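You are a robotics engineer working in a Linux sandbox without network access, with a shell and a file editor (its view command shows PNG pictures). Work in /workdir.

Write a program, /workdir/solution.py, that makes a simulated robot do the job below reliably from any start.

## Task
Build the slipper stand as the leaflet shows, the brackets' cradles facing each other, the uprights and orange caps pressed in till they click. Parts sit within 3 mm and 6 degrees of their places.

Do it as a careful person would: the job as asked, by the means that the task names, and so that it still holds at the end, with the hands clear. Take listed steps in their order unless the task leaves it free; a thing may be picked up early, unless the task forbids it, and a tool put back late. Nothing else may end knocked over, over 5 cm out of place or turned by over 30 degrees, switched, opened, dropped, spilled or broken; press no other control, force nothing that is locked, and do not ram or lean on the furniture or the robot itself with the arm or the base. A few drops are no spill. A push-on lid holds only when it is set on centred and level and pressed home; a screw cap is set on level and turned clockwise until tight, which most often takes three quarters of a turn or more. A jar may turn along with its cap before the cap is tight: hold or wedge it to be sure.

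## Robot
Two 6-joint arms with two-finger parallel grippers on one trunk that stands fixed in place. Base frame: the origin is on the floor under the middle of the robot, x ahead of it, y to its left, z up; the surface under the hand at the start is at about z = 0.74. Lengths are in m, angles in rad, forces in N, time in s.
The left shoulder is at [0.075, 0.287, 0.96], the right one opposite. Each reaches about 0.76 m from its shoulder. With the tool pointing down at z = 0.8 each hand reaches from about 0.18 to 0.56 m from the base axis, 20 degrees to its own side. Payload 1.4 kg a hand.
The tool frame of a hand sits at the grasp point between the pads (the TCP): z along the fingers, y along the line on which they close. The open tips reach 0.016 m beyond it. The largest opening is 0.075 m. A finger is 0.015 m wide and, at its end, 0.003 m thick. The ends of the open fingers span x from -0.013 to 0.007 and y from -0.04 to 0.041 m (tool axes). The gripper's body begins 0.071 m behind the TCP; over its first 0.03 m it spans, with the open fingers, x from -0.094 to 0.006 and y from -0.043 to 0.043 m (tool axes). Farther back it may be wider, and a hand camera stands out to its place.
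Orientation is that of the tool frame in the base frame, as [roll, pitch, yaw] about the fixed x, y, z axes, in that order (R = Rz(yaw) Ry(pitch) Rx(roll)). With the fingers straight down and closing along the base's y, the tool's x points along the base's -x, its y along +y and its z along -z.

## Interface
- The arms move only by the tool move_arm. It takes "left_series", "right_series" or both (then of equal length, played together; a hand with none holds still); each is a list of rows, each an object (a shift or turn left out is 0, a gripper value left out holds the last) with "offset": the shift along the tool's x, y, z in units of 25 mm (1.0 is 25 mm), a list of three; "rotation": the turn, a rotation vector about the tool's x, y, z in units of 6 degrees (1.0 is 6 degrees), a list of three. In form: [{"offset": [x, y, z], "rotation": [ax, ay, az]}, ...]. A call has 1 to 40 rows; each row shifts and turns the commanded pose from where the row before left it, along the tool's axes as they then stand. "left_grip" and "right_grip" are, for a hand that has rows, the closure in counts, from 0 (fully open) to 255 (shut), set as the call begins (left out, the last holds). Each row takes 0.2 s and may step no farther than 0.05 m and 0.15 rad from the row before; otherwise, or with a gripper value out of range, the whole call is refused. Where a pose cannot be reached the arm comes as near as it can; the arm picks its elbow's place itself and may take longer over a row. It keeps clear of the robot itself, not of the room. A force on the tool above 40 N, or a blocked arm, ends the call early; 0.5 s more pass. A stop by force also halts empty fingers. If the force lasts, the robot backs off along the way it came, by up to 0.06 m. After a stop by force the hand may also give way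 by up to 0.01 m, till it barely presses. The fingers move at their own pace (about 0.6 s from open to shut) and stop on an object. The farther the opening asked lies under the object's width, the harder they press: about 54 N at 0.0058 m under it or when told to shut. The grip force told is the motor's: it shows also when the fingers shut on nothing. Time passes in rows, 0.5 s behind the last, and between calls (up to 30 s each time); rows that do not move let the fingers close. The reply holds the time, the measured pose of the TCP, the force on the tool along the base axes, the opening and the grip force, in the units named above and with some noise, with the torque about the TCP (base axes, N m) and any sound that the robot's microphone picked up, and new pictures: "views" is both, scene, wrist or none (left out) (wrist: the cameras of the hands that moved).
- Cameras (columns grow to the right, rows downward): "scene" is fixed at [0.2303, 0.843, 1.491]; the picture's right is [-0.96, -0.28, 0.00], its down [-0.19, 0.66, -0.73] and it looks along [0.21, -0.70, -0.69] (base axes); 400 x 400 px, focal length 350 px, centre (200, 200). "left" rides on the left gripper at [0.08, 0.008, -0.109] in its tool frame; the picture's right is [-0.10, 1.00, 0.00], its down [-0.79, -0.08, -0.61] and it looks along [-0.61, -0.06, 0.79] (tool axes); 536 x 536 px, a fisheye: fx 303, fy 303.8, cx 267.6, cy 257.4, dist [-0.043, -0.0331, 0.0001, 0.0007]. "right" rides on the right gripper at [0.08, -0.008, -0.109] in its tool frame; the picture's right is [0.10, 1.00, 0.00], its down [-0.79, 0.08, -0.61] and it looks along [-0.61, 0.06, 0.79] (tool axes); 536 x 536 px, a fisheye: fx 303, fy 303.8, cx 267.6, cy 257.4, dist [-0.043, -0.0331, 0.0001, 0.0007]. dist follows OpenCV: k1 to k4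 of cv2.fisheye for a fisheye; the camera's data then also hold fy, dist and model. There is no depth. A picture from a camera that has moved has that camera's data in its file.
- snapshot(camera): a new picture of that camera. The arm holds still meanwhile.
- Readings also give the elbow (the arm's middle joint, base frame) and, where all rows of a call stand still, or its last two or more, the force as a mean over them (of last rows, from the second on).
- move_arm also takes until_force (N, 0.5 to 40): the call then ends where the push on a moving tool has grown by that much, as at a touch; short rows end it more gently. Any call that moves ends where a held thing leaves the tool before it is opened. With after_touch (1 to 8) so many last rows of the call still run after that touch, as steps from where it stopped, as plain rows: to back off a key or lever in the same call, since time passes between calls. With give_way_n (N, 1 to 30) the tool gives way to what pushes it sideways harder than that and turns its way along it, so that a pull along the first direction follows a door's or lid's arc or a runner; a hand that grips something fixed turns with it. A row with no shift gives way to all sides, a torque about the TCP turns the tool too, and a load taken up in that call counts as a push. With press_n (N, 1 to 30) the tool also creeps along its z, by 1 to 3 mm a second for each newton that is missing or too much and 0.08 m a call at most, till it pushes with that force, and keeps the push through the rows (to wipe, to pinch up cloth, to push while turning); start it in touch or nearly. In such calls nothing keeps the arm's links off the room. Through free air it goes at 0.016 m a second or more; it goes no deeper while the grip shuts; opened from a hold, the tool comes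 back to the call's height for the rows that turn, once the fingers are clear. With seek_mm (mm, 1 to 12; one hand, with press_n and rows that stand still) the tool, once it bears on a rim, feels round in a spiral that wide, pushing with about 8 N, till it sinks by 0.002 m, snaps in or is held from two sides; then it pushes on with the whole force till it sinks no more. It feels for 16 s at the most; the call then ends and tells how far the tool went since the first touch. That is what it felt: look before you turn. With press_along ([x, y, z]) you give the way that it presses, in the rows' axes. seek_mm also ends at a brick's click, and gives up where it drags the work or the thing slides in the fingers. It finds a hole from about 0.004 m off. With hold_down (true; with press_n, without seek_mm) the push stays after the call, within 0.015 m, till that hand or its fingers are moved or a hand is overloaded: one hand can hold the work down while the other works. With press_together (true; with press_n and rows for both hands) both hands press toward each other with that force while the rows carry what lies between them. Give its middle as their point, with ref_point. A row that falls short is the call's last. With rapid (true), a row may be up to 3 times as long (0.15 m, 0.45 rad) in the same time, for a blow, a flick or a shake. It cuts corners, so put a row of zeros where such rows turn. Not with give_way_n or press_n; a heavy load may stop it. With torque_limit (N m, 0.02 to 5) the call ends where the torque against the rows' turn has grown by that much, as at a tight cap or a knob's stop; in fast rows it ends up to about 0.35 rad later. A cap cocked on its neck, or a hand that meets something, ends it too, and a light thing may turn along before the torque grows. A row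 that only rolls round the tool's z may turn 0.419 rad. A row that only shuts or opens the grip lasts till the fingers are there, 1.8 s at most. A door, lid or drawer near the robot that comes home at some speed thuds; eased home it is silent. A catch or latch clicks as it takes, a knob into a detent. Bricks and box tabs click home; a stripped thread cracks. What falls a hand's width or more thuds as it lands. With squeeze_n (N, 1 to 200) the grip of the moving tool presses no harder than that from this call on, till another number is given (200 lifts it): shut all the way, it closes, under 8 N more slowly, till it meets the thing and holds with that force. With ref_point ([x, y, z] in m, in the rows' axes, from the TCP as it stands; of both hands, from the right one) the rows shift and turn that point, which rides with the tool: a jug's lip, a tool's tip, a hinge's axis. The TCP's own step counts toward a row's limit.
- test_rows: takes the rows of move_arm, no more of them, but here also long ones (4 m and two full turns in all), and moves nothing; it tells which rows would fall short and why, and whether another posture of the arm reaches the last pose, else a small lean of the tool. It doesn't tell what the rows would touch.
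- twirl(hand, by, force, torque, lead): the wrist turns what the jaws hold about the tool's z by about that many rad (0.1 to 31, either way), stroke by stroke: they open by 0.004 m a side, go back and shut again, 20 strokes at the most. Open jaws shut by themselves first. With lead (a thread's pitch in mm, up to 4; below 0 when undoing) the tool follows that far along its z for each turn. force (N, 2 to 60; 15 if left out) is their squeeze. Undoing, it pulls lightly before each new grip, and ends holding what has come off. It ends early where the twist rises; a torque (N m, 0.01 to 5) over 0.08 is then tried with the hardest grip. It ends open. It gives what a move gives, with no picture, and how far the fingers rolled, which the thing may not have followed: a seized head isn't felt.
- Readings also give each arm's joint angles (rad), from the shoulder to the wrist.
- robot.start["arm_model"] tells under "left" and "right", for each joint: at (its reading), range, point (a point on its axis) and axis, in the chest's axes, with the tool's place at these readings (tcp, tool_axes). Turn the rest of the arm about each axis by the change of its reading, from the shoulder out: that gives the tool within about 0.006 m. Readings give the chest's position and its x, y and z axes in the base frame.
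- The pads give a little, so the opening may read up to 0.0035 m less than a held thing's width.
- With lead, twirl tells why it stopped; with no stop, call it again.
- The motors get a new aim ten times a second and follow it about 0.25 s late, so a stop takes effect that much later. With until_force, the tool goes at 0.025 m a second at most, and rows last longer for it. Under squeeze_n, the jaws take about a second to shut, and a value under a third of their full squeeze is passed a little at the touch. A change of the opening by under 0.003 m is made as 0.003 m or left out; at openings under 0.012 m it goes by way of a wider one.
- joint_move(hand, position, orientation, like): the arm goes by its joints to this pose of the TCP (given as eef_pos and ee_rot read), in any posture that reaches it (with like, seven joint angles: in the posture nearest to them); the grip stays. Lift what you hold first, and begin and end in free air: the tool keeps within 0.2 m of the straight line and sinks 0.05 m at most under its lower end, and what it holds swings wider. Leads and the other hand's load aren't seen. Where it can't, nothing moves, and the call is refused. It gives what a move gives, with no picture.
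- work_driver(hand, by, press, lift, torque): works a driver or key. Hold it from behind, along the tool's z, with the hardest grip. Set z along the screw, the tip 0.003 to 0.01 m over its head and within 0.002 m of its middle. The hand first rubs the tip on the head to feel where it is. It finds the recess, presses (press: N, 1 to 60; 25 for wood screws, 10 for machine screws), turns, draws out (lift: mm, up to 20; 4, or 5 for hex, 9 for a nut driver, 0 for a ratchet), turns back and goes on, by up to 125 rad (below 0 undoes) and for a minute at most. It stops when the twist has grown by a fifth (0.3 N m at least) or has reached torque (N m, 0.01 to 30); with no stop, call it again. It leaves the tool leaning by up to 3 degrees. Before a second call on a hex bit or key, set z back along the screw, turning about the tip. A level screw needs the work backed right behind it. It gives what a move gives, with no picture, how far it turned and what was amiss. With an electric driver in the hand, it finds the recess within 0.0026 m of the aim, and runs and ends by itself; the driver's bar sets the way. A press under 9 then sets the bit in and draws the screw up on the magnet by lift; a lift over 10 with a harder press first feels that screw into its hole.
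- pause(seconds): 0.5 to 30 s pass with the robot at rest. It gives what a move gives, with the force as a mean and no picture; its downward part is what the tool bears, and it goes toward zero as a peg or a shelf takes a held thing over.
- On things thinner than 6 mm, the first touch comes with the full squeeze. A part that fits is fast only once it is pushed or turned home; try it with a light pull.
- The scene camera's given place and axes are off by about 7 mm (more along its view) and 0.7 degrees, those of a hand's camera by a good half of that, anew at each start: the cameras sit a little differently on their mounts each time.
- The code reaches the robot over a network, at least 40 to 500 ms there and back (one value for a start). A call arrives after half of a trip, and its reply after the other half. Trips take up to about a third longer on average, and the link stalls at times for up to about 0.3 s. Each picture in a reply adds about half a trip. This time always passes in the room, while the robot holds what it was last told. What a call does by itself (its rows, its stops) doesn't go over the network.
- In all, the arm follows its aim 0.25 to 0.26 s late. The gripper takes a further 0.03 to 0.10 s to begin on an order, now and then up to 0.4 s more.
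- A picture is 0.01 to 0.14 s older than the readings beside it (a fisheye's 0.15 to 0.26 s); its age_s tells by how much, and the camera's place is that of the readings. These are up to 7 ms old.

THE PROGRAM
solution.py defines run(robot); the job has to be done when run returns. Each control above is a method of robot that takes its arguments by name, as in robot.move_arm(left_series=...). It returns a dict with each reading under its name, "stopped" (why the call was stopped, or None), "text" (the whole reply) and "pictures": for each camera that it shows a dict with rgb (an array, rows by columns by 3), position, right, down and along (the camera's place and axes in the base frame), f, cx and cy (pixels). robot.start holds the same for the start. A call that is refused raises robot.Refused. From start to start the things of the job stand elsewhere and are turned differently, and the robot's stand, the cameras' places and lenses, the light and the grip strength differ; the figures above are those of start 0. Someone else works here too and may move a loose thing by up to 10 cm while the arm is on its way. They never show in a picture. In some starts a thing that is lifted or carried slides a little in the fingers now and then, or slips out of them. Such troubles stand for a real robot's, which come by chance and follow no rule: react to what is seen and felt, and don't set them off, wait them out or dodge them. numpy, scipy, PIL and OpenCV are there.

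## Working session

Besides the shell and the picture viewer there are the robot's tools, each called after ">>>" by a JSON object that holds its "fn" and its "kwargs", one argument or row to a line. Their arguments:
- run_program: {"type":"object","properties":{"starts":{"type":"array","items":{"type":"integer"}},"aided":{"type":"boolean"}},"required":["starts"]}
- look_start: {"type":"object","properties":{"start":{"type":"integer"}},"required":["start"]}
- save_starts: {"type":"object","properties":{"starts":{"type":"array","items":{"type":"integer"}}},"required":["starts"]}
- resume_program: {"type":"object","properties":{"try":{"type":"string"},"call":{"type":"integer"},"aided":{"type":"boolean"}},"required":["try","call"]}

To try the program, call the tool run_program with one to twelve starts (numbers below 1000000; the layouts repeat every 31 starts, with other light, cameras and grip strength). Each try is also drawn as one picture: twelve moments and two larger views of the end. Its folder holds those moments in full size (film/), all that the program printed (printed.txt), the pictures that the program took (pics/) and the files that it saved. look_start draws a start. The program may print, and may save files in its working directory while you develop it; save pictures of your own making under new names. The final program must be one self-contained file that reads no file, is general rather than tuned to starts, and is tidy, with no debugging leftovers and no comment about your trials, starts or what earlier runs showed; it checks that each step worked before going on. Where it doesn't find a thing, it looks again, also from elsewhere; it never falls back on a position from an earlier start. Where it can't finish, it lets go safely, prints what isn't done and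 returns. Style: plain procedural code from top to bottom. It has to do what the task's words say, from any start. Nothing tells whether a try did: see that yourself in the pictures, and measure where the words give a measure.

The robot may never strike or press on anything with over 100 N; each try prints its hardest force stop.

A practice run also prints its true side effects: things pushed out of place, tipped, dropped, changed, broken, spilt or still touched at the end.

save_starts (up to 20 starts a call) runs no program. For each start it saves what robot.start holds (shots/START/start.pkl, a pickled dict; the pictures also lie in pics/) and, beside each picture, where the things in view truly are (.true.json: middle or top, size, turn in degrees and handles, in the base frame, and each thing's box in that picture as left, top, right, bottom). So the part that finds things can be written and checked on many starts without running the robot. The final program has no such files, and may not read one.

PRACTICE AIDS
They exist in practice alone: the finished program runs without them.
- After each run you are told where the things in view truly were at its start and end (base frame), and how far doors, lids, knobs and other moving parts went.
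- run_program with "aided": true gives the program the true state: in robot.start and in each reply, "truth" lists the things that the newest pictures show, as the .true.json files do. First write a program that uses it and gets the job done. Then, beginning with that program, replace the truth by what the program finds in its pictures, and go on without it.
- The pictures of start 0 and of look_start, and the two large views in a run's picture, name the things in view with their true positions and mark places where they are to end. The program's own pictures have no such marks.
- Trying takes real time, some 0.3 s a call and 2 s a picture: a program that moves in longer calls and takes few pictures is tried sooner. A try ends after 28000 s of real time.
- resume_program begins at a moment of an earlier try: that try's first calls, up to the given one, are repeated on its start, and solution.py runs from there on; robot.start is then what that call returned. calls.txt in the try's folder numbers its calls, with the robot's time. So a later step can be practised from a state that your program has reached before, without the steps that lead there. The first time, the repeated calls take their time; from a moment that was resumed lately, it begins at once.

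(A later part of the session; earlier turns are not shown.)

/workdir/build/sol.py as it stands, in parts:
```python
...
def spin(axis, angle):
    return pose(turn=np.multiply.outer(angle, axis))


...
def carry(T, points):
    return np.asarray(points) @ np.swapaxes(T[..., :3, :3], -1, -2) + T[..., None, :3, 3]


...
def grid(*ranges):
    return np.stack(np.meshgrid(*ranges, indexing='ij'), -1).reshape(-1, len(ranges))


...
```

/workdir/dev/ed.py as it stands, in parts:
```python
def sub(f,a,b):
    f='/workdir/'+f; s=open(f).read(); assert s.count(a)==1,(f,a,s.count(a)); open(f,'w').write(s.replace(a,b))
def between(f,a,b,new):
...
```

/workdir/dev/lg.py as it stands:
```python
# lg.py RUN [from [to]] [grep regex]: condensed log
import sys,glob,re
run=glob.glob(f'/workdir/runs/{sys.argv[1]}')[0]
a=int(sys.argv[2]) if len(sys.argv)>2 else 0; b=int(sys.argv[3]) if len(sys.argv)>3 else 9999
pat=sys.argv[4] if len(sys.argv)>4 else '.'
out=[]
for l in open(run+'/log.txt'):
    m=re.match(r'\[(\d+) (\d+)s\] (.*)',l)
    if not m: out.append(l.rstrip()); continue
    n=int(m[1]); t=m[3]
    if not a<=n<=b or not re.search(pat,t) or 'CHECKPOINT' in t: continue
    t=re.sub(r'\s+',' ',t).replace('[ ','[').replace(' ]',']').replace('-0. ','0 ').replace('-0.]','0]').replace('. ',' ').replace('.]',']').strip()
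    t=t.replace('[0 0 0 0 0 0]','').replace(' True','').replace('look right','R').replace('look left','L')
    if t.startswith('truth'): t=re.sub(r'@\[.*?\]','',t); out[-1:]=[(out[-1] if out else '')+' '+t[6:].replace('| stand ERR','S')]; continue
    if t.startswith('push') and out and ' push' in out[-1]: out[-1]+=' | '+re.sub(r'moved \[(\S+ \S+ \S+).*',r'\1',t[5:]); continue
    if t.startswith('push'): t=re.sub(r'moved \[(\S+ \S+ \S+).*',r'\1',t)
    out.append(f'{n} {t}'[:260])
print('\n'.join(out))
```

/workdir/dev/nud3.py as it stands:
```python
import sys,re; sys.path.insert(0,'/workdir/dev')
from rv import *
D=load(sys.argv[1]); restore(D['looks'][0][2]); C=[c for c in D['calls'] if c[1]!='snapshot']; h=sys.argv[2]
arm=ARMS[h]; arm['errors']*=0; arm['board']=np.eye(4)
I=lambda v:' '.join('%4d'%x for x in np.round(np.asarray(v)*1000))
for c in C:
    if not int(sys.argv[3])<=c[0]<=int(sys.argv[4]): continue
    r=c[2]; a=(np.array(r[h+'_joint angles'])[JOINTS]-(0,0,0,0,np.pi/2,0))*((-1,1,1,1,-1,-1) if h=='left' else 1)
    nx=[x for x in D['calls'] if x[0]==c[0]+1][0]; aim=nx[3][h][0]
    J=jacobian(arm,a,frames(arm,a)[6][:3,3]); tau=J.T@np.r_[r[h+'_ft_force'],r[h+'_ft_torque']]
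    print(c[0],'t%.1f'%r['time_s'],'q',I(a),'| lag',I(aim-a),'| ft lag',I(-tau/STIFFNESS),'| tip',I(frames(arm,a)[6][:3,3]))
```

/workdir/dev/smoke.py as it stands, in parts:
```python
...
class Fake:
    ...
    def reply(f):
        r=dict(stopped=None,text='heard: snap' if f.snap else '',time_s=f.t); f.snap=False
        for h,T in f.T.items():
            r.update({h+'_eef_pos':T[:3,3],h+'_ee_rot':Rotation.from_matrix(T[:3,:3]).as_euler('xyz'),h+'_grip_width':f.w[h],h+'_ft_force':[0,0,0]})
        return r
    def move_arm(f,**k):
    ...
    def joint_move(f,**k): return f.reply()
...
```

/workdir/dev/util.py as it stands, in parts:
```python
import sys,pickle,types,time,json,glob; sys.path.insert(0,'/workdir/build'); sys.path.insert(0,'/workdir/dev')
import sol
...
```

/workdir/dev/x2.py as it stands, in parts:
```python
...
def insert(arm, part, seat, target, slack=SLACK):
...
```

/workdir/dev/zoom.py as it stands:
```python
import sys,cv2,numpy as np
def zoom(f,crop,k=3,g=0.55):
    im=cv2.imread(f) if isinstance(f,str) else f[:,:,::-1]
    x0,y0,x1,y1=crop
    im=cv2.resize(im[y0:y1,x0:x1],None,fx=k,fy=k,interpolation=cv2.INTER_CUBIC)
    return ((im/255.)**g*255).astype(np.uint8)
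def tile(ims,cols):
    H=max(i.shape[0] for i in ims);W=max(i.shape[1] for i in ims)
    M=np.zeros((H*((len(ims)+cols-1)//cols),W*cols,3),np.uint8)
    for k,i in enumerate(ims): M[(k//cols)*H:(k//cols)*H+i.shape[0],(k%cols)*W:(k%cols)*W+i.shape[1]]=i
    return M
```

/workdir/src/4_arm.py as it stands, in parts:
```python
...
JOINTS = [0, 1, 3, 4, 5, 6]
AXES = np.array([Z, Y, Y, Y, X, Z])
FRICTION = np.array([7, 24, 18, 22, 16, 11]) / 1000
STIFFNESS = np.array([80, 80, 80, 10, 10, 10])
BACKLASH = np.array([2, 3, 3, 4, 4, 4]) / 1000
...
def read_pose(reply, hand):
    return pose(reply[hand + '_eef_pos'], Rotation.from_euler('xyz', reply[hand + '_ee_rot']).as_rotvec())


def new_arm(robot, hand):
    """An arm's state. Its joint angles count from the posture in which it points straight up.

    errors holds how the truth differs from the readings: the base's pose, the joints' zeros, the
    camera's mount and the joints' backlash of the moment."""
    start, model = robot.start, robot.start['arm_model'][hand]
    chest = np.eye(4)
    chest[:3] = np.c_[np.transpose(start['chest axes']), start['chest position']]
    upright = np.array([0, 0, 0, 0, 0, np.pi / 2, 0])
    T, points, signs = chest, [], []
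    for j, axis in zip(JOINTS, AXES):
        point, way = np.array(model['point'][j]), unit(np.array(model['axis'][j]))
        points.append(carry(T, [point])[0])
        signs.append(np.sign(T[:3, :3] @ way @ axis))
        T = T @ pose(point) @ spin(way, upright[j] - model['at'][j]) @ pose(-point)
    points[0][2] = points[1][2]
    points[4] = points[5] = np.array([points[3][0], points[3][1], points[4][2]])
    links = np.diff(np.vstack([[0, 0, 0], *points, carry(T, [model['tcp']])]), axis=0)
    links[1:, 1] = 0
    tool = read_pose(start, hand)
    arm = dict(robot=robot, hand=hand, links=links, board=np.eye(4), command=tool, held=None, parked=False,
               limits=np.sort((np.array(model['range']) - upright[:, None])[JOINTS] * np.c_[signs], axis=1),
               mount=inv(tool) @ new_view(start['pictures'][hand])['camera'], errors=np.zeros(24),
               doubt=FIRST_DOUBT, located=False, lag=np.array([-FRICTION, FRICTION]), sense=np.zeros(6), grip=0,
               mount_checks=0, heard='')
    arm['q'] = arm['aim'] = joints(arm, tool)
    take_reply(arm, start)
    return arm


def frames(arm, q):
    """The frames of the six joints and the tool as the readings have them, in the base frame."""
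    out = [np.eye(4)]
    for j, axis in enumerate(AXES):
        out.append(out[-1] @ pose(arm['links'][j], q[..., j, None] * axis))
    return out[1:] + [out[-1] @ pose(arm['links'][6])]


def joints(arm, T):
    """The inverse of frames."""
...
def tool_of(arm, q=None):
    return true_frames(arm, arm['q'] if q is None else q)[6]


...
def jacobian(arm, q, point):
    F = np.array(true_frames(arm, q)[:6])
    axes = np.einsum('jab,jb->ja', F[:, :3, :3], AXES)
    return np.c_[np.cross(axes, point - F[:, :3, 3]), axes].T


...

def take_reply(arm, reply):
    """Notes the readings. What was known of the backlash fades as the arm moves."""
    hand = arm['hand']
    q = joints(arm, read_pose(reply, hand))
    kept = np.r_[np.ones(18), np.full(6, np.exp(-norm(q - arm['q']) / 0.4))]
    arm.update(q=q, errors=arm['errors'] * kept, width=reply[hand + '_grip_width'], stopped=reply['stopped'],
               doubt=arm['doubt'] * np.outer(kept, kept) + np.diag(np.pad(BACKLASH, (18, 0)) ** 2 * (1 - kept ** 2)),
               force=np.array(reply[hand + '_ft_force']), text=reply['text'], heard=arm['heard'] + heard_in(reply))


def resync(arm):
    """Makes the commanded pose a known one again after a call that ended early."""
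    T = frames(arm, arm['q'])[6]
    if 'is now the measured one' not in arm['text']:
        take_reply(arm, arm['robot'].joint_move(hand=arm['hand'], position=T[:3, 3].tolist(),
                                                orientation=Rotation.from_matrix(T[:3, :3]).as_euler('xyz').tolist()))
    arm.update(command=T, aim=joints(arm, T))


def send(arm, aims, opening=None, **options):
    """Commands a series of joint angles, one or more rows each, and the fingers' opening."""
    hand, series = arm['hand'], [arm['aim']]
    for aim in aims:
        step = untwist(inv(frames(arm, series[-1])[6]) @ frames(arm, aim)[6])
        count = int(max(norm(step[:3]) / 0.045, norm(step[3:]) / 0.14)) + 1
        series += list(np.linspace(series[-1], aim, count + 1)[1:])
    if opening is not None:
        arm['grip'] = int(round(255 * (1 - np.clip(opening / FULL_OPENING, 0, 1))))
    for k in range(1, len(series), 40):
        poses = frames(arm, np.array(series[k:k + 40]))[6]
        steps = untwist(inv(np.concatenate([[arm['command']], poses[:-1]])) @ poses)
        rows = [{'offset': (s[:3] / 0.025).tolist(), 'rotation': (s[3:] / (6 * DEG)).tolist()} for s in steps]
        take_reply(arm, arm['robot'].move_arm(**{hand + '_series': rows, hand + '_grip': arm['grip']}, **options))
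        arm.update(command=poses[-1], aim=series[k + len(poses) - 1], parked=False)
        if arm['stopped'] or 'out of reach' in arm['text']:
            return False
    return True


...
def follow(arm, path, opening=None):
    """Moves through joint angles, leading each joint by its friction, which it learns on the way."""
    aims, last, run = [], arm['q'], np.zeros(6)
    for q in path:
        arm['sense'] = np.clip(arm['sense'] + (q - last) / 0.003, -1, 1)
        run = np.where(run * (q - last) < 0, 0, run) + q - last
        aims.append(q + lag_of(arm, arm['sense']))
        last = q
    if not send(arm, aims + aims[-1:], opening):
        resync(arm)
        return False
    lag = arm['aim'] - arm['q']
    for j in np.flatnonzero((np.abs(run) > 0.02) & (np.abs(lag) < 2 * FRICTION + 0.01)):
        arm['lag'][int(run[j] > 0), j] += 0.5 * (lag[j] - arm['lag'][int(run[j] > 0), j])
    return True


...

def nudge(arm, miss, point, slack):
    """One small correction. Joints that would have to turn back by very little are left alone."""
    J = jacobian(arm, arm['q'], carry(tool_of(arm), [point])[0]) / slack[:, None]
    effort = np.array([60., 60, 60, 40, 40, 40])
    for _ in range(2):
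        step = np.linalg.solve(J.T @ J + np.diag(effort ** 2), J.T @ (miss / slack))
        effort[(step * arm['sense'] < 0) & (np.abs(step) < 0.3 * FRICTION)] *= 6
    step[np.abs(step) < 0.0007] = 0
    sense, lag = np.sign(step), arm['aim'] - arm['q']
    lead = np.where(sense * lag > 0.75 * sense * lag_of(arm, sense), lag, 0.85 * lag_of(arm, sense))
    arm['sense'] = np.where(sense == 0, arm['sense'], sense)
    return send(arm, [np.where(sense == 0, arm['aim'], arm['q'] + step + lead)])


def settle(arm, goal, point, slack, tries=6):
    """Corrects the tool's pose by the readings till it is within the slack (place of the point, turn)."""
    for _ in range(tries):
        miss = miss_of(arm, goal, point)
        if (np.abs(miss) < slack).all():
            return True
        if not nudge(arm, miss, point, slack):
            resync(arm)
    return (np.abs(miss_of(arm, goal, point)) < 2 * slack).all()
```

```bash
cd /workdir && python dev/nud3.py 012_start30 right 166 203
```

```text
166 t309.6 q -281  771 1110  712  -33  -96 | lag   -6  -38  -22   17   11    8 | ft lag   -2  -18  -14  -46    6    5 | tip  583 -450  904
168 t317.0 q  340   40 2018  524   89  134 | lag    5  -32   20  -29    8    9 | ft lag    0    5   19  100    3    0 | tip  408 -186  935
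170 t319.0 q  340   73 2037  508   87  134 | lag    8   19   17  -30   10   14 | ft lag    0    8   11   35    0    6 | tip  405 -187  919
171 t320.1 q  342   80 2040  497   89  141 | lag    8   18   14  -32    8    9 | ft lag    2    4    1  -15   -6    8 | tip  406 -186  917
172 t321.1 q  342   82 2040  492   89  143 | lag    8   16   14  -33    8    7 | ft lag   -1    4    2  -11    4    5 | tip  407 -186  916
173 t322.1 q  342   86 2040  492   89  143 | lag    8   12   14  -37    9    7 | ft lag    2   -2   -9  -60   -6   11 | tip  407 -186  915
174 t323.2 q  342   82 2039  483   89  143 | lag    8  -30  -17  -30   10    7 | ft lag    5   -8  -10  -32  -16    8 | tip  409 -185  917
175 t324.2 q  342   82 2037  489   89  143 | lag    8  -34  -15   19   10    7 | ft lag    7  -10  -10  -16  -20    6 | tip  408 -185  918
177 t326.3 q  344   91 2039  492   85  143 | lag    6   16   24  -24  -13   13 | ft lag    4    0   -2  -20  -18    6 | tip  406 -184  914
178 t327.3 q  339   94 2040  494   84  147 | lag   -3   13   24   16  -14   11 | ft lag    0    4    4   18   -5    2 | tip  406 -186  912
179 t328.4 q  339   94 2040  496   84  148 | lag   -3   13   24   14  -18   10 | ft lag    0    8   10   40   -6    4 | tip  405 -186  912
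180 t329.4 q  337   94 2037  499   78  148 | lag   -1   13  -17   11  -15   10 | ft lag   -5   -7  -16  -73   14   -1 | tip  406 -186  913
181 t330.4 q  339  105 2042  490   78  148 | lag   -3   19   20  -29  -15   10 | ft lag   -3    7    6    5    7    4 | tip  405 -185  908
182 t331.4 q  337  108 2049  476   78  148 | lag   -5   26   22  -36  -15   10 | ft lag    3   17   11  -14  -17    8 | tip  406 -186  906
183 t332.5 q  337  108 2049  476   78  148 | lag   -5   30   31  -50  -15   10 | ft lag    3   32   23   -8  -15   10 | tip  406 -186  906
184 t333.5 q  337  108 2051  475   78  148 | lag   -5   35   39  -64  -15   10 | ft lag   -2   42   31  -11    2    3 | tip  406 -186  905
185 t334.7 q  340  110 2051  478   78  148 | lag   -2   48   37   53   -8   -1 | ft lag    3   43   33   22  -19   10 | tip  405 -185  904
186 t336.0 q  342  110 2051  478   77  148 | lag   -1   65   55   81  -12   -2 | ft lag    4   56   51   93  -18    5 | tip  405 -184  904
187 t337.2 q  340  106 2047  478   80  148 | lag    3    0    3   -3   -5    0 | ft lag   -4   13    6  -21   12   -3 | tip  406 -185  907
189 t340.2 q  339   89 2018  518   80  147 | lag    1  -31  -22   21   -3   -2 | ft lag   -3  -13  -13  -23   17   -4 | tip  407 -185  919
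191 t342.4 q  335   89 2016  524   80  147 | lag   -4  -31  -20   20   -3   -2 | ft lag   -1  -14  -13  -21    7   -4 | tip  407 -187  919
193 t344.1 q  335  101 2028  511   78  147 | lag   -8   21   16  -26  -14   -2 | ft lag   -5    4    4    6   15   -5 | tip  405 -187  912
194 t345.2 q  333  110 2026  506   78  147 | lag   -9   12  -18  -27  -14   -2 | ft lag   -1   -9  -23 -120    0    2 | tip  407 -187  910
195 t346.2 q  332  103 2023  504   78  147 | lag   -9  -34  -15  -25  -14   -2 | ft lag   -3   -7   -4   -2   11   -6 | tip  409 -187  914
196 t347.2 q  332   99 2026  506   77  147 | lag   -9  -31   18   15  -17  -17 | ft lag    0    3   15   91   -3   -7 | tip  408 -187  914
197 t348.3 q  330   99 2035  499   77  147 | lag   -7  -31   23  -32  -18  -17 | ft lag   -4    7   19   86   11   -8 | tip  407 -188  911
198 t349.3 q  330   98 2044  485   77  143 | lag   -7  -30   28  -37  -21  -13 | ft lag   -6    6   14   61   16  -10 | tip  407 -188  910
199 t350.3 q  330   98 2058  468   77  143 | lag   -7  -30   27  -38  -23  -13 | ft lag   -3    3   14   77    4   -5 | tip  407 -188  907
200 t351.3 q  328  106 2073  440   71  143 | lag   -6   24   18  -21  -19  -13 | ft lag   -6    7    5    4   20   -7 | tip  408 -188  902
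201 t352.3 q  326  120 2073  431   70  141 | lag   -4   19   22  -22  -18  -12 | ft lag   -7    9   11   28   22  -10 | tip  409 -188  898
202 t353.4 q  332  131 2080  417   68  141 | lag    1   20   22  -20  -16  -15 | ft lag    0    9   12   36   -3   -4 | tip  409 -185  893
203 t354.4 q  333  143 2087  403   66  138 | lag    4   18   22  -20  -14  -16 | ft lag   -2   15   10   -8    4  -11 | tip  408 -185  887
```

```bash
cd /workdir && grep -h -o "TEXT.*" runs/01[02]*/log.txt | sed 's/[0-9.-]\+/N/g' | cut -c1-150 | sort | uniq -c | sort -rn | head -20; grep -n "thud\|LOST\|left the" runs/01[02]*/log.txt | cut -c1-170 | head -40
```

```text
     33 TEXT move_arm heard: snap
      4 TEXT move_arm stopped in row N (right hand): the arm was blocked; the commanded pose is now the measured one
      3 TEXT move_arm heard: thud
      2 TEXT move_arm stopped in row N (left hand): the held thing left the tool; the commanded pose is now the measured one
      1 TEXT move_arm stopped in row N (left hand): the arm was blocked; the commanded pose is now the measured one
      1 TEXT move_arm right hand out of reach, approached as far as the arm can: row N (row N: the arm can't take that pose from this posture; short by N m an
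      1 TEXT move_arm right hand out of reach, approached as far as the arm can: row N (row N: joint N at its end (N is at the shoulder); short by N m and N r
      1 TEXT move_arm left hand out of reach, approached as far as the arm can: row N (row N: the arm can't take that pose from this posture; short by N m and
runs/010_start1/log.txt:19:[19 72s] LOST tube3
runs/010_start14/log.txt:187:[287 484s] TEXT move_arm heard: thud
runs/010_start14/log.txt:196:[291 493s] LOST tube4
runs/010_start30/log.txt:234:[306 554s] TEXT move_arm stopped in row 8 (left hand): the held thing left the tool; the commanded pose is now the measured one
runs/010_start30/log.txt:236:[307 555s] LOST bracket10
runs/012_start1/log.txt:518:[742 955s] LOST tube5
runs/012_start11/log.txt:290:[391 436s] LOST tube3
runs/012_start11/log.txt:407:[512 691s] LOST tube3
runs/012_start11/log.txt:436:[531 740s] LOST tube3
runs/012_start14/log.txt:658:[809 1165s] TEXT move_arm stopped in row 9 (left hand): the held thing left the tool; the commanded pose is now the measured one
runs/012_start14/log.txt:730:[871 1330s] LOST tube2
runs/012_start14/log.txt:769:[918 1438s] LOST tube3
runs/012_start27/log.txt:104:[145 252s] TEXT move_arm heard: thud
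runs/012_start27/log.txt:109:[148 256s] LOST tube2
runs/012_start27/log.txt:218:[283 466s] TEXT move_arm heard: thud
runs/012_start27/log.txt:223:[286 469s] LOST tube4
runs/012_start27/log.txt:343:[406 755s] LOST tube2
runs/012_start27/log.txt:375:[427 825s] LOST tube2
runs/012_start27/log.txt:449:[478 1008s] LOST tube2
runs/012_start27/log.txt:583:[577 1385s] LOST tube2
runs/012_start27/log.txt:600:[589 1432s] LOST tube2
runs/012_start30/log.txt:184:[222 391s] LOST tube5
runs/012_start8/log.txt:84:[96 175s] LOST tube2
runs/012_start8/log.txt:213:[244 398s] LOST tube2
runs/012_start8/log.txt:248:[266 457s] LOST tube2
runs/012_start8/log.txt:280:[288 536s] LOST tube2
runs/012_start8/log.txt:309:[308 594s] LOST tube2
runs/012_start8/log.txt:323:[316 617s] LOST tube2
```

```bash
cd /workdir && python dev/lg.py 010_start30 292 312 | cut -c1-230; echo; python dev/lg.py 012_start14 790 815 | cut -c1-230; echo; python dev/lg.py 010_start14 270 292 | cut -c1-230
```

```text
295 travel left 24s miss [-0.1 -0.7 0.1] q [-50 49 72 51 17 53] w 0.0381
296 L 0.86 jump [-1 0.1 -2.4] stand [0.3 0.1 0.2] | bracket10 161/183 [0.2 -1.4 0.1 0 -0.1 0.1] bracket10 ERR[-0.4 1.1 -1] y162.0 t0 S[-0.3 1.8 0]
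298 L 0.87 jump [1.8 0.6 -0.6] stand [-0.8 -0.2 -0.1] | bracket10 192/211 [-0.8 -0.9 0.1 -0.1 -0.3 -0.2] bracket10 ERR[-1.3 0.2 -1] y162.0 t0 S[-1.2 1.6 0]
300 settle [-0.5 -0.3 -3.3 0.2 0.3 -0.1] -> [0.5 -0.9 1.4 -0.1 0 -0.1] n 1
302 settle [0.2 -1.9 -4.5 -0.1 0 -0.1] -> [0 -0.6 0.9 0 0 -0.1] n 2
304 PICK w 0.0214
305 L 0.91 jump [-0.4 0.6 -1.8] stand [0.7 -0.3 0] | bracket10 148/160 [0.6 -0.1 -1.1 -0.2 0 0.5] bracket10 ERR[-0.3 1.4 0.3] y162.0 t2 S[-0.5 1.3 0]
306 TEXT move_arm stopped in row 8 (left hand): the held thing left the tool; the commanded pose is now the measured one
307 travel left False 4s miss [128 191.7 71.7] q [-51 43 65 61 18 52] w 0.0
307 LOST bracket10
307 PUT False
307 MOVED bracket10
310 travel right 18s miss [4.5 7.1 6] q [42 37 71 70 2 -19] w 0.0296
311 R 0.87 jump [1.3 0.7 0.2] stand [0.3 -0.4 0]
312 travel right 3s miss [3.6 5.2 5.7] q [39 33 82 72 8 -42] w 0.0296

795 lower (-0.1 -0.2 -21.4) (-1.9 0.9 -18.3) (-2.0 0.9 -17.3) (-1.8 3.2 -15.1) (-1.8 3.5 -14.4) (-1.9 3.6 -12.9) (-2.7 3.7 -11.3) (-3.1 3.8 -11.1) (-2.9 3.9 -10.2) end [-2.9 3.9 -10.2 1.4 5.1 -3.1] F [-7.3 3.6 0.8]
796 push 5 -1.8 0.2 -3.4 | 9 -0.7 0.1 -1.6 | 0 2.2 -0.3 5.2
798 PRESS False
799 refit tube2 30/45 -> 40/46 [-3.7 1.5 -0.3 0.1 0 -0.1]
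799 L 0.82 jump [1.3 3.8 -0.2] stand [-4.7 4 -1.6] | tube2 40/46 [3.7 0.3 -2.4 0.1 0.4 0.1] tube2 ERR[-5 1.7 9.4] y-7.0 t0 S[0.1 -0.6 -1]
799 PUT
800 push 10 -3.7 1.4 -6.1 | 13 -1.6 0.6 -1.8 | 16 -1.4 0.2 -1.8 | 19 -1.9 -0.3 -2.7 | 0 7.5 -1.2 10.6
804 PRESS False
805 push 0 0.4 0.2 0.9
808 L 0.90 jump [-0.8 -2.4 -0.4] stand [-1 0.2 0.3] | tube2 79/98 [-1.2 0.1 -0.1 0.2 0.4 0.3] tube2 ERR[-5.6 2.7 9.4] y-7.0 t0 S[0.1 -0.5 0]
808 MOVED tube2 fresh
809 TEXT move_arm stopped in row 9 (left hand): the held thing left the tool; the commanded pose is now the measured one
809 travel left False 4s miss [27.1 -22.9 -180.5] q [-10 38 31 49 5 5] w 0.0
809 PRESS_HOME None
810 travel left 5s miss [1.4 4.2 4.1] q [-19 50 53 38 -12 -14] w 0.03
811 L False 0.33 jump [0 0 0] stand [0 0 0]
812 travel left 5s miss [-0.7 2.1 0.7] q [-25 48 62 29 -33 -33] w 0.03
813 L False 0.32 jump [0 0 0] stand [0 0 0]
814 travel left 7s miss [-3.7 5.2 -8] q [-10 43 46 49 7 7] w 0.03
815 L False 0.43 jump [0 0 0] stand [0 0 0]

274 settle [-9.9 -3.9 6.6 0.1 0.3 2.7] -> [0.6 -0.4 -2.8 0.3 -1 2.7] n 6
275 R 0.75 jump [-0.7 0.4 -0.7] stand [1.2 -0.4 -0.1] | tube4 67/106 [0 0 0 0 -0.1 0] tube4 ERR[-10.9 8.2 1.8] y-73.0 t5 S[-6.6 6.6 0]
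279 settle [1.5 -1.5 -7.3 0.2 -0.6 2.7] -> [0.3 0.2 0.3 0 -0.9 2] n 4
283 lower (1.8 0.6 -24.3) (1.0 0.5 -22.1) (0.9 0.4 -21.8) (0.7 0.3 -21.6) end [0.7 0.3 -21.6 0.1 -1.3 1.8] F [-7.9 -1.7 3.9]
284 R 0.73 jump [1.2 -0.1 2] stand [-0.2 -0.1 -0.1] | tube4 64/104  tube4 ERR[-10.1 8.3 1.6] y-72.0 t6 S[-6.8 6.5 0]
285 PUT False
286 push 0 1.7 2.6 7.1
287 TEXT move_arm heard: thud
289 R 0.83 jump [-0.5 -1.6 -1.1] stand [1.6 0.7 -0.1] | tube4 4/118  tube4 ERR[-97.4 11.1 126.8] y-92.0 t95 S[-5.2 7.2 0]
289 MOVED tube4
289 PLAN tube4 right cost 14.0 grasp [-2 0 2 0 130 0] to [125 -151 98 0 0 19] final cpu 0
290 travel right 7s miss [0.4 -2.3 1.4] q [14 43 67 23 -3 -2] w 0.028
291 R 0.75 jump [1.4 0.5 0.2] stand [-0.1 -1.1 -0.1] | tube4 18/135  tube4 ERR[-97.4 11.1 126.8] y-92.0 t95 S[-5.3 6.2 0]
291 LOST tube4
291 PICK False w 0.028
291 MOVED tube4
291 PLAN tube5 right cost 12.7 grasp [-2 0 17 12 140 -4] to [125 -152 98 0 0 19] final cpu 0
292 travel right 6s miss [2.2 0.9 5.5] q [-10 47 64 31 1 1] w 0.028
  File "solution.py", line 1532, in run
    if DBG['t'] > 700 or not fill(kind, goal): raise Exception('stop')
                                               ^^^^^^^^^^^^^^^^^^^^^^^
Exception: stop
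```

```bash
cd /workdir && cat dev/ed.py dev/util.py && cp -r src src_v2 && cat > /tmp/e.py <<'E'
import sys; sys.path.insert(0,'/workdir/dev')
def sub(f,a,b):
    s=open('/workdir/'+f).read(); assert s.count(a)==1,(f,s.count(a),a); open('/workdir/'+f,'w').write(s.replace(a,b))
f='src/4_arm.py'
sub(f,"""FRICTION = np.array([7, 24, 18, 22, 16, 11]) / 1000
""","""UPRIGHT = np.array([0, 0, 0, 0, 0, np.pi / 2, 0])
FRICTION = np.array([9, 26, 19, 23, 18, 13]) / 1000
PLAY = np.array([3.1, 0.5, 0, 0.3, 1.3, 0.7]) / 1000
""")
sub(f,"""    upright = np.array([0, 0, 0, 0, 0, np.pi / 2, 0])
""","")
sub(f,"spin(way, upright[j] - model['at'][j])","spin(way, UPRIGHT[j] - model['at'][j])")
sub(f,"""    arm = dict(robot=robot, hand=hand, links=links, board=np.eye(4), command=tool, held=None, parked=False,
               limits=np.sort((np.array(model['range']) - upright[:, None])""","""    arm = dict(robot=robot, hand=hand, links=links, signs=signs, board=np.eye(4), command=tool, held=None, parked=False,
               limits=np.sort((np.array(model['range']) - UPRIGHT[:, None])""")
sub(f,"""def take_reply(arm, reply):
    \"\"\"Notes the readings. What was known of the backlash fades as the arm moves.\"\"\"
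    hand = arm['hand']
    q = joints(arm, read_pose(reply, hand))
""","""def read_joints(arm, reply):
    \"\"\"The motors' angles that agree best with the pose and the joint angles in the reply.\"\"\"
    q = joints(arm, read_pose(reply, arm['hand']))
    told = (np.array(reply[arm['hand'] + '_joint angles']) - UPRIGHT)[JOINTS] * arm['signs']
    J = jacobian(arm, q, tool_of(arm, q)[:3, 3]) * np.c_[[3, 3, 3, 1, 1, 1]]
    return q + np.linalg.solve(J.T @ J + np.eye(6), told - q)


def take_reply(arm, reply):
    \"\"\"Notes the readings. The links trail the motors a little, and what was known of the backlash fades on the way.\"\"\"
    hand, arm['motors'] = arm['hand'], read_joints(arm, reply)
    lag = (arm['aim'] - arm['motors']) * (not reply['stopped'])
    q = arm['motors'] - PLAY * np.tanh(lag / 0.005) - 0.05 * np.clip(lag, -0.15, 0.15)
""")
sub(f,"""    T = frames(arm, arm['q'])[6]
    if 'is now the measured one' not in arm['text']:
        take_reply(arm, arm['robot'].joint_move(hand=arm['hand'], position=T[:3, 3].tolist(),
                                                orientation=Rotation.from_matrix(T[:3, :3]).as_euler('xyz').tolist()))
    arm.update(command=T, aim=joints(arm, T))
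""","""    T = frames(arm, arm['motors'])[6]
    arm.update(command=T, aim=arm['motors'])
    if 'is now the measured one' not in arm['text']:
        take_reply(arm, arm['robot'].joint_move(hand=arm['hand'], position=T[:3, 3].tolist(),
                                                orientation=Rotation.from_matrix(T[:3, :3]).as_euler('xyz').tolist()))
""")
sub(f,"""        take_reply(arm, arm['robot'].move_arm(**{hand + '_series': rows, hand + '_grip': arm['grip']}, **options))
        arm.update(command=poses[-1], aim=series[k + len(poses) - 1], parked=False)
        if arm['stopped'] or 'out of reach' in arm['text']:
            return False
    return True
""","""        reply = arm['robot'].move_arm(**{hand + '_series': rows, hand + '_grip': arm['grip']})
        arm.update(command=poses[-1], aim=series[k + len(poses) - 1], parked=False)
        take_reply(arm, reply)
        if arm['stopped'] or 'out of reach' in arm['text']:
            resync(arm)
            return False
    return True
""")
sub(f,"def send(arm, aims, opening=None, **options):","def send(arm, aims, opening=None):")
sub(f,"""    if not send(arm, aims + aims[-1:], opening):
        resync(arm)
        return False
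""","""    if not send(arm, aims + aims[-1:], opening):
        return False
""")
sub(f,"""        if not nudge(arm, miss, point, slack):
            resync(arm)
    return""","""        nudge(arm, miss, point, slack)
    return""")
sub(f,"""    \"\"\"One small correction. Joints that would have to turn back by very little are left alone.\"\"\"
    J = jacobian(arm, arm['q'], carry(tool_of(arm), [point])[0]) / slack[:, None]
    effort = np.array([60., 60, 60, 40, 40, 40])
    for _ in range(2):
        step = np.linalg.solve(J.T @ J + np.diag(effort ** 2), J.T @ (miss / slack))
        effort[(step * arm['sense'] < 0) & (np.abs(step) < 0.3 * FRICTION)] *= 6
    step[np.abs(step) < 0.0007] = 0
    sense, lag""","""    \"\"\"One small correction. Each joint that moves adds a jerk of its own, so only those that pay take part.\"\"\"
    J = jacobian(arm, arm['q'], carry(tool_of(arm), [point])[0]) / slack[:, None]
    some = J * SUBSETS[:, None]
    steps = np.linalg.solve(np.swapaxes(some, 1, 2) @ some + 40 ** 2 * np.eye(6), (miss / slack @ some)[..., None])[..., 0]
    jerks = (JERK * np.where(steps * arm['sense'] < 0, 1.3, 1) * SUBSETS + 0.15 * np.abs(steps)) * norm(J, axis=0)
    step = steps[(((steps @ J.T - miss / slack) ** 2 + 0.5 * jerks ** 2).sum(1)[1:]).argmin() + 1]
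    sense, lag""")
sub(f,"""STIFFNESS =""","""JERK = np.array([1.5, 2, 2.7, 3, 1.8, 1.8]) / 1000
SUBSETS = grid(*[(0, 1)] * 6)
STIFFNESS =""")
E
python /tmp/e.py
```

```text
def sub(f,a,b):
    f='/workdir/'+f; s=open(f).read(); assert s.count(a)==1,(f,a,s.count(a)); open(f,'w').write(s.replace(a,b))
def between(f,a,b,new):
    f='/workdir/'+f; s=open(f).read(); i=s.index(a); j=s.index(b,i) if b else len(s); open(f,'w').write(s[:i]+new+s[j:])
import sys,pickle,types,time,json,glob; sys.path.insert(0,'/workdir/build'); sys.path.insert(0,'/workdir/dev')
import sol
from sol import *
from zoom import zoom,tile
np.set_printoptions(precision=1,suppress=True,linewidth=200)
def truth(s):
    D={}
    for f in glob.glob(f'/workdir/shots/{s}/pics/*.true.json'):
        j=json.load(open(f)); L=j if isinstance(j,list) else j.get('things',j)
        for t in L: D[t['name'],tuple(t['centre'])]=t
    L=list(D.values())
    r=min((t for t in L if t['name']=='shelf rod'),key=lambda t:t['centre'][1])
    return np.array(r['centre'])-[0,0.221,0.016],L
def overlay(view,bodies,use=None,k=2,g=0.7,found=True):
    im=cv2.resize(view['rgb'][:,:,::-1].astype(np.uint8),None,fx=k,fy=k,interpolation=cv2.INTER_CUBIC)
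    im=((im/255.)**g*255).astype(np.uint8)
    E=expected_edges(view,bodies,use if use is not None else list(range(len(bodies))))
    off,w,_=find_edges(view,E,2.5)
    for u,o,ww in zip(E['pixels'],off,w):
        cv2.circle(im,tuple((((u+0.5)*k-0.5)*16).astype(int)),int(16*0.45*k),(0,255,0) if ww>0 and abs(o)<1 else (255,0,255),-1,cv2.LINE_AA,4)
    return im
def six(T): return untwist(T)*np.r_[[1000]*3,[1/DEG]*3]
```

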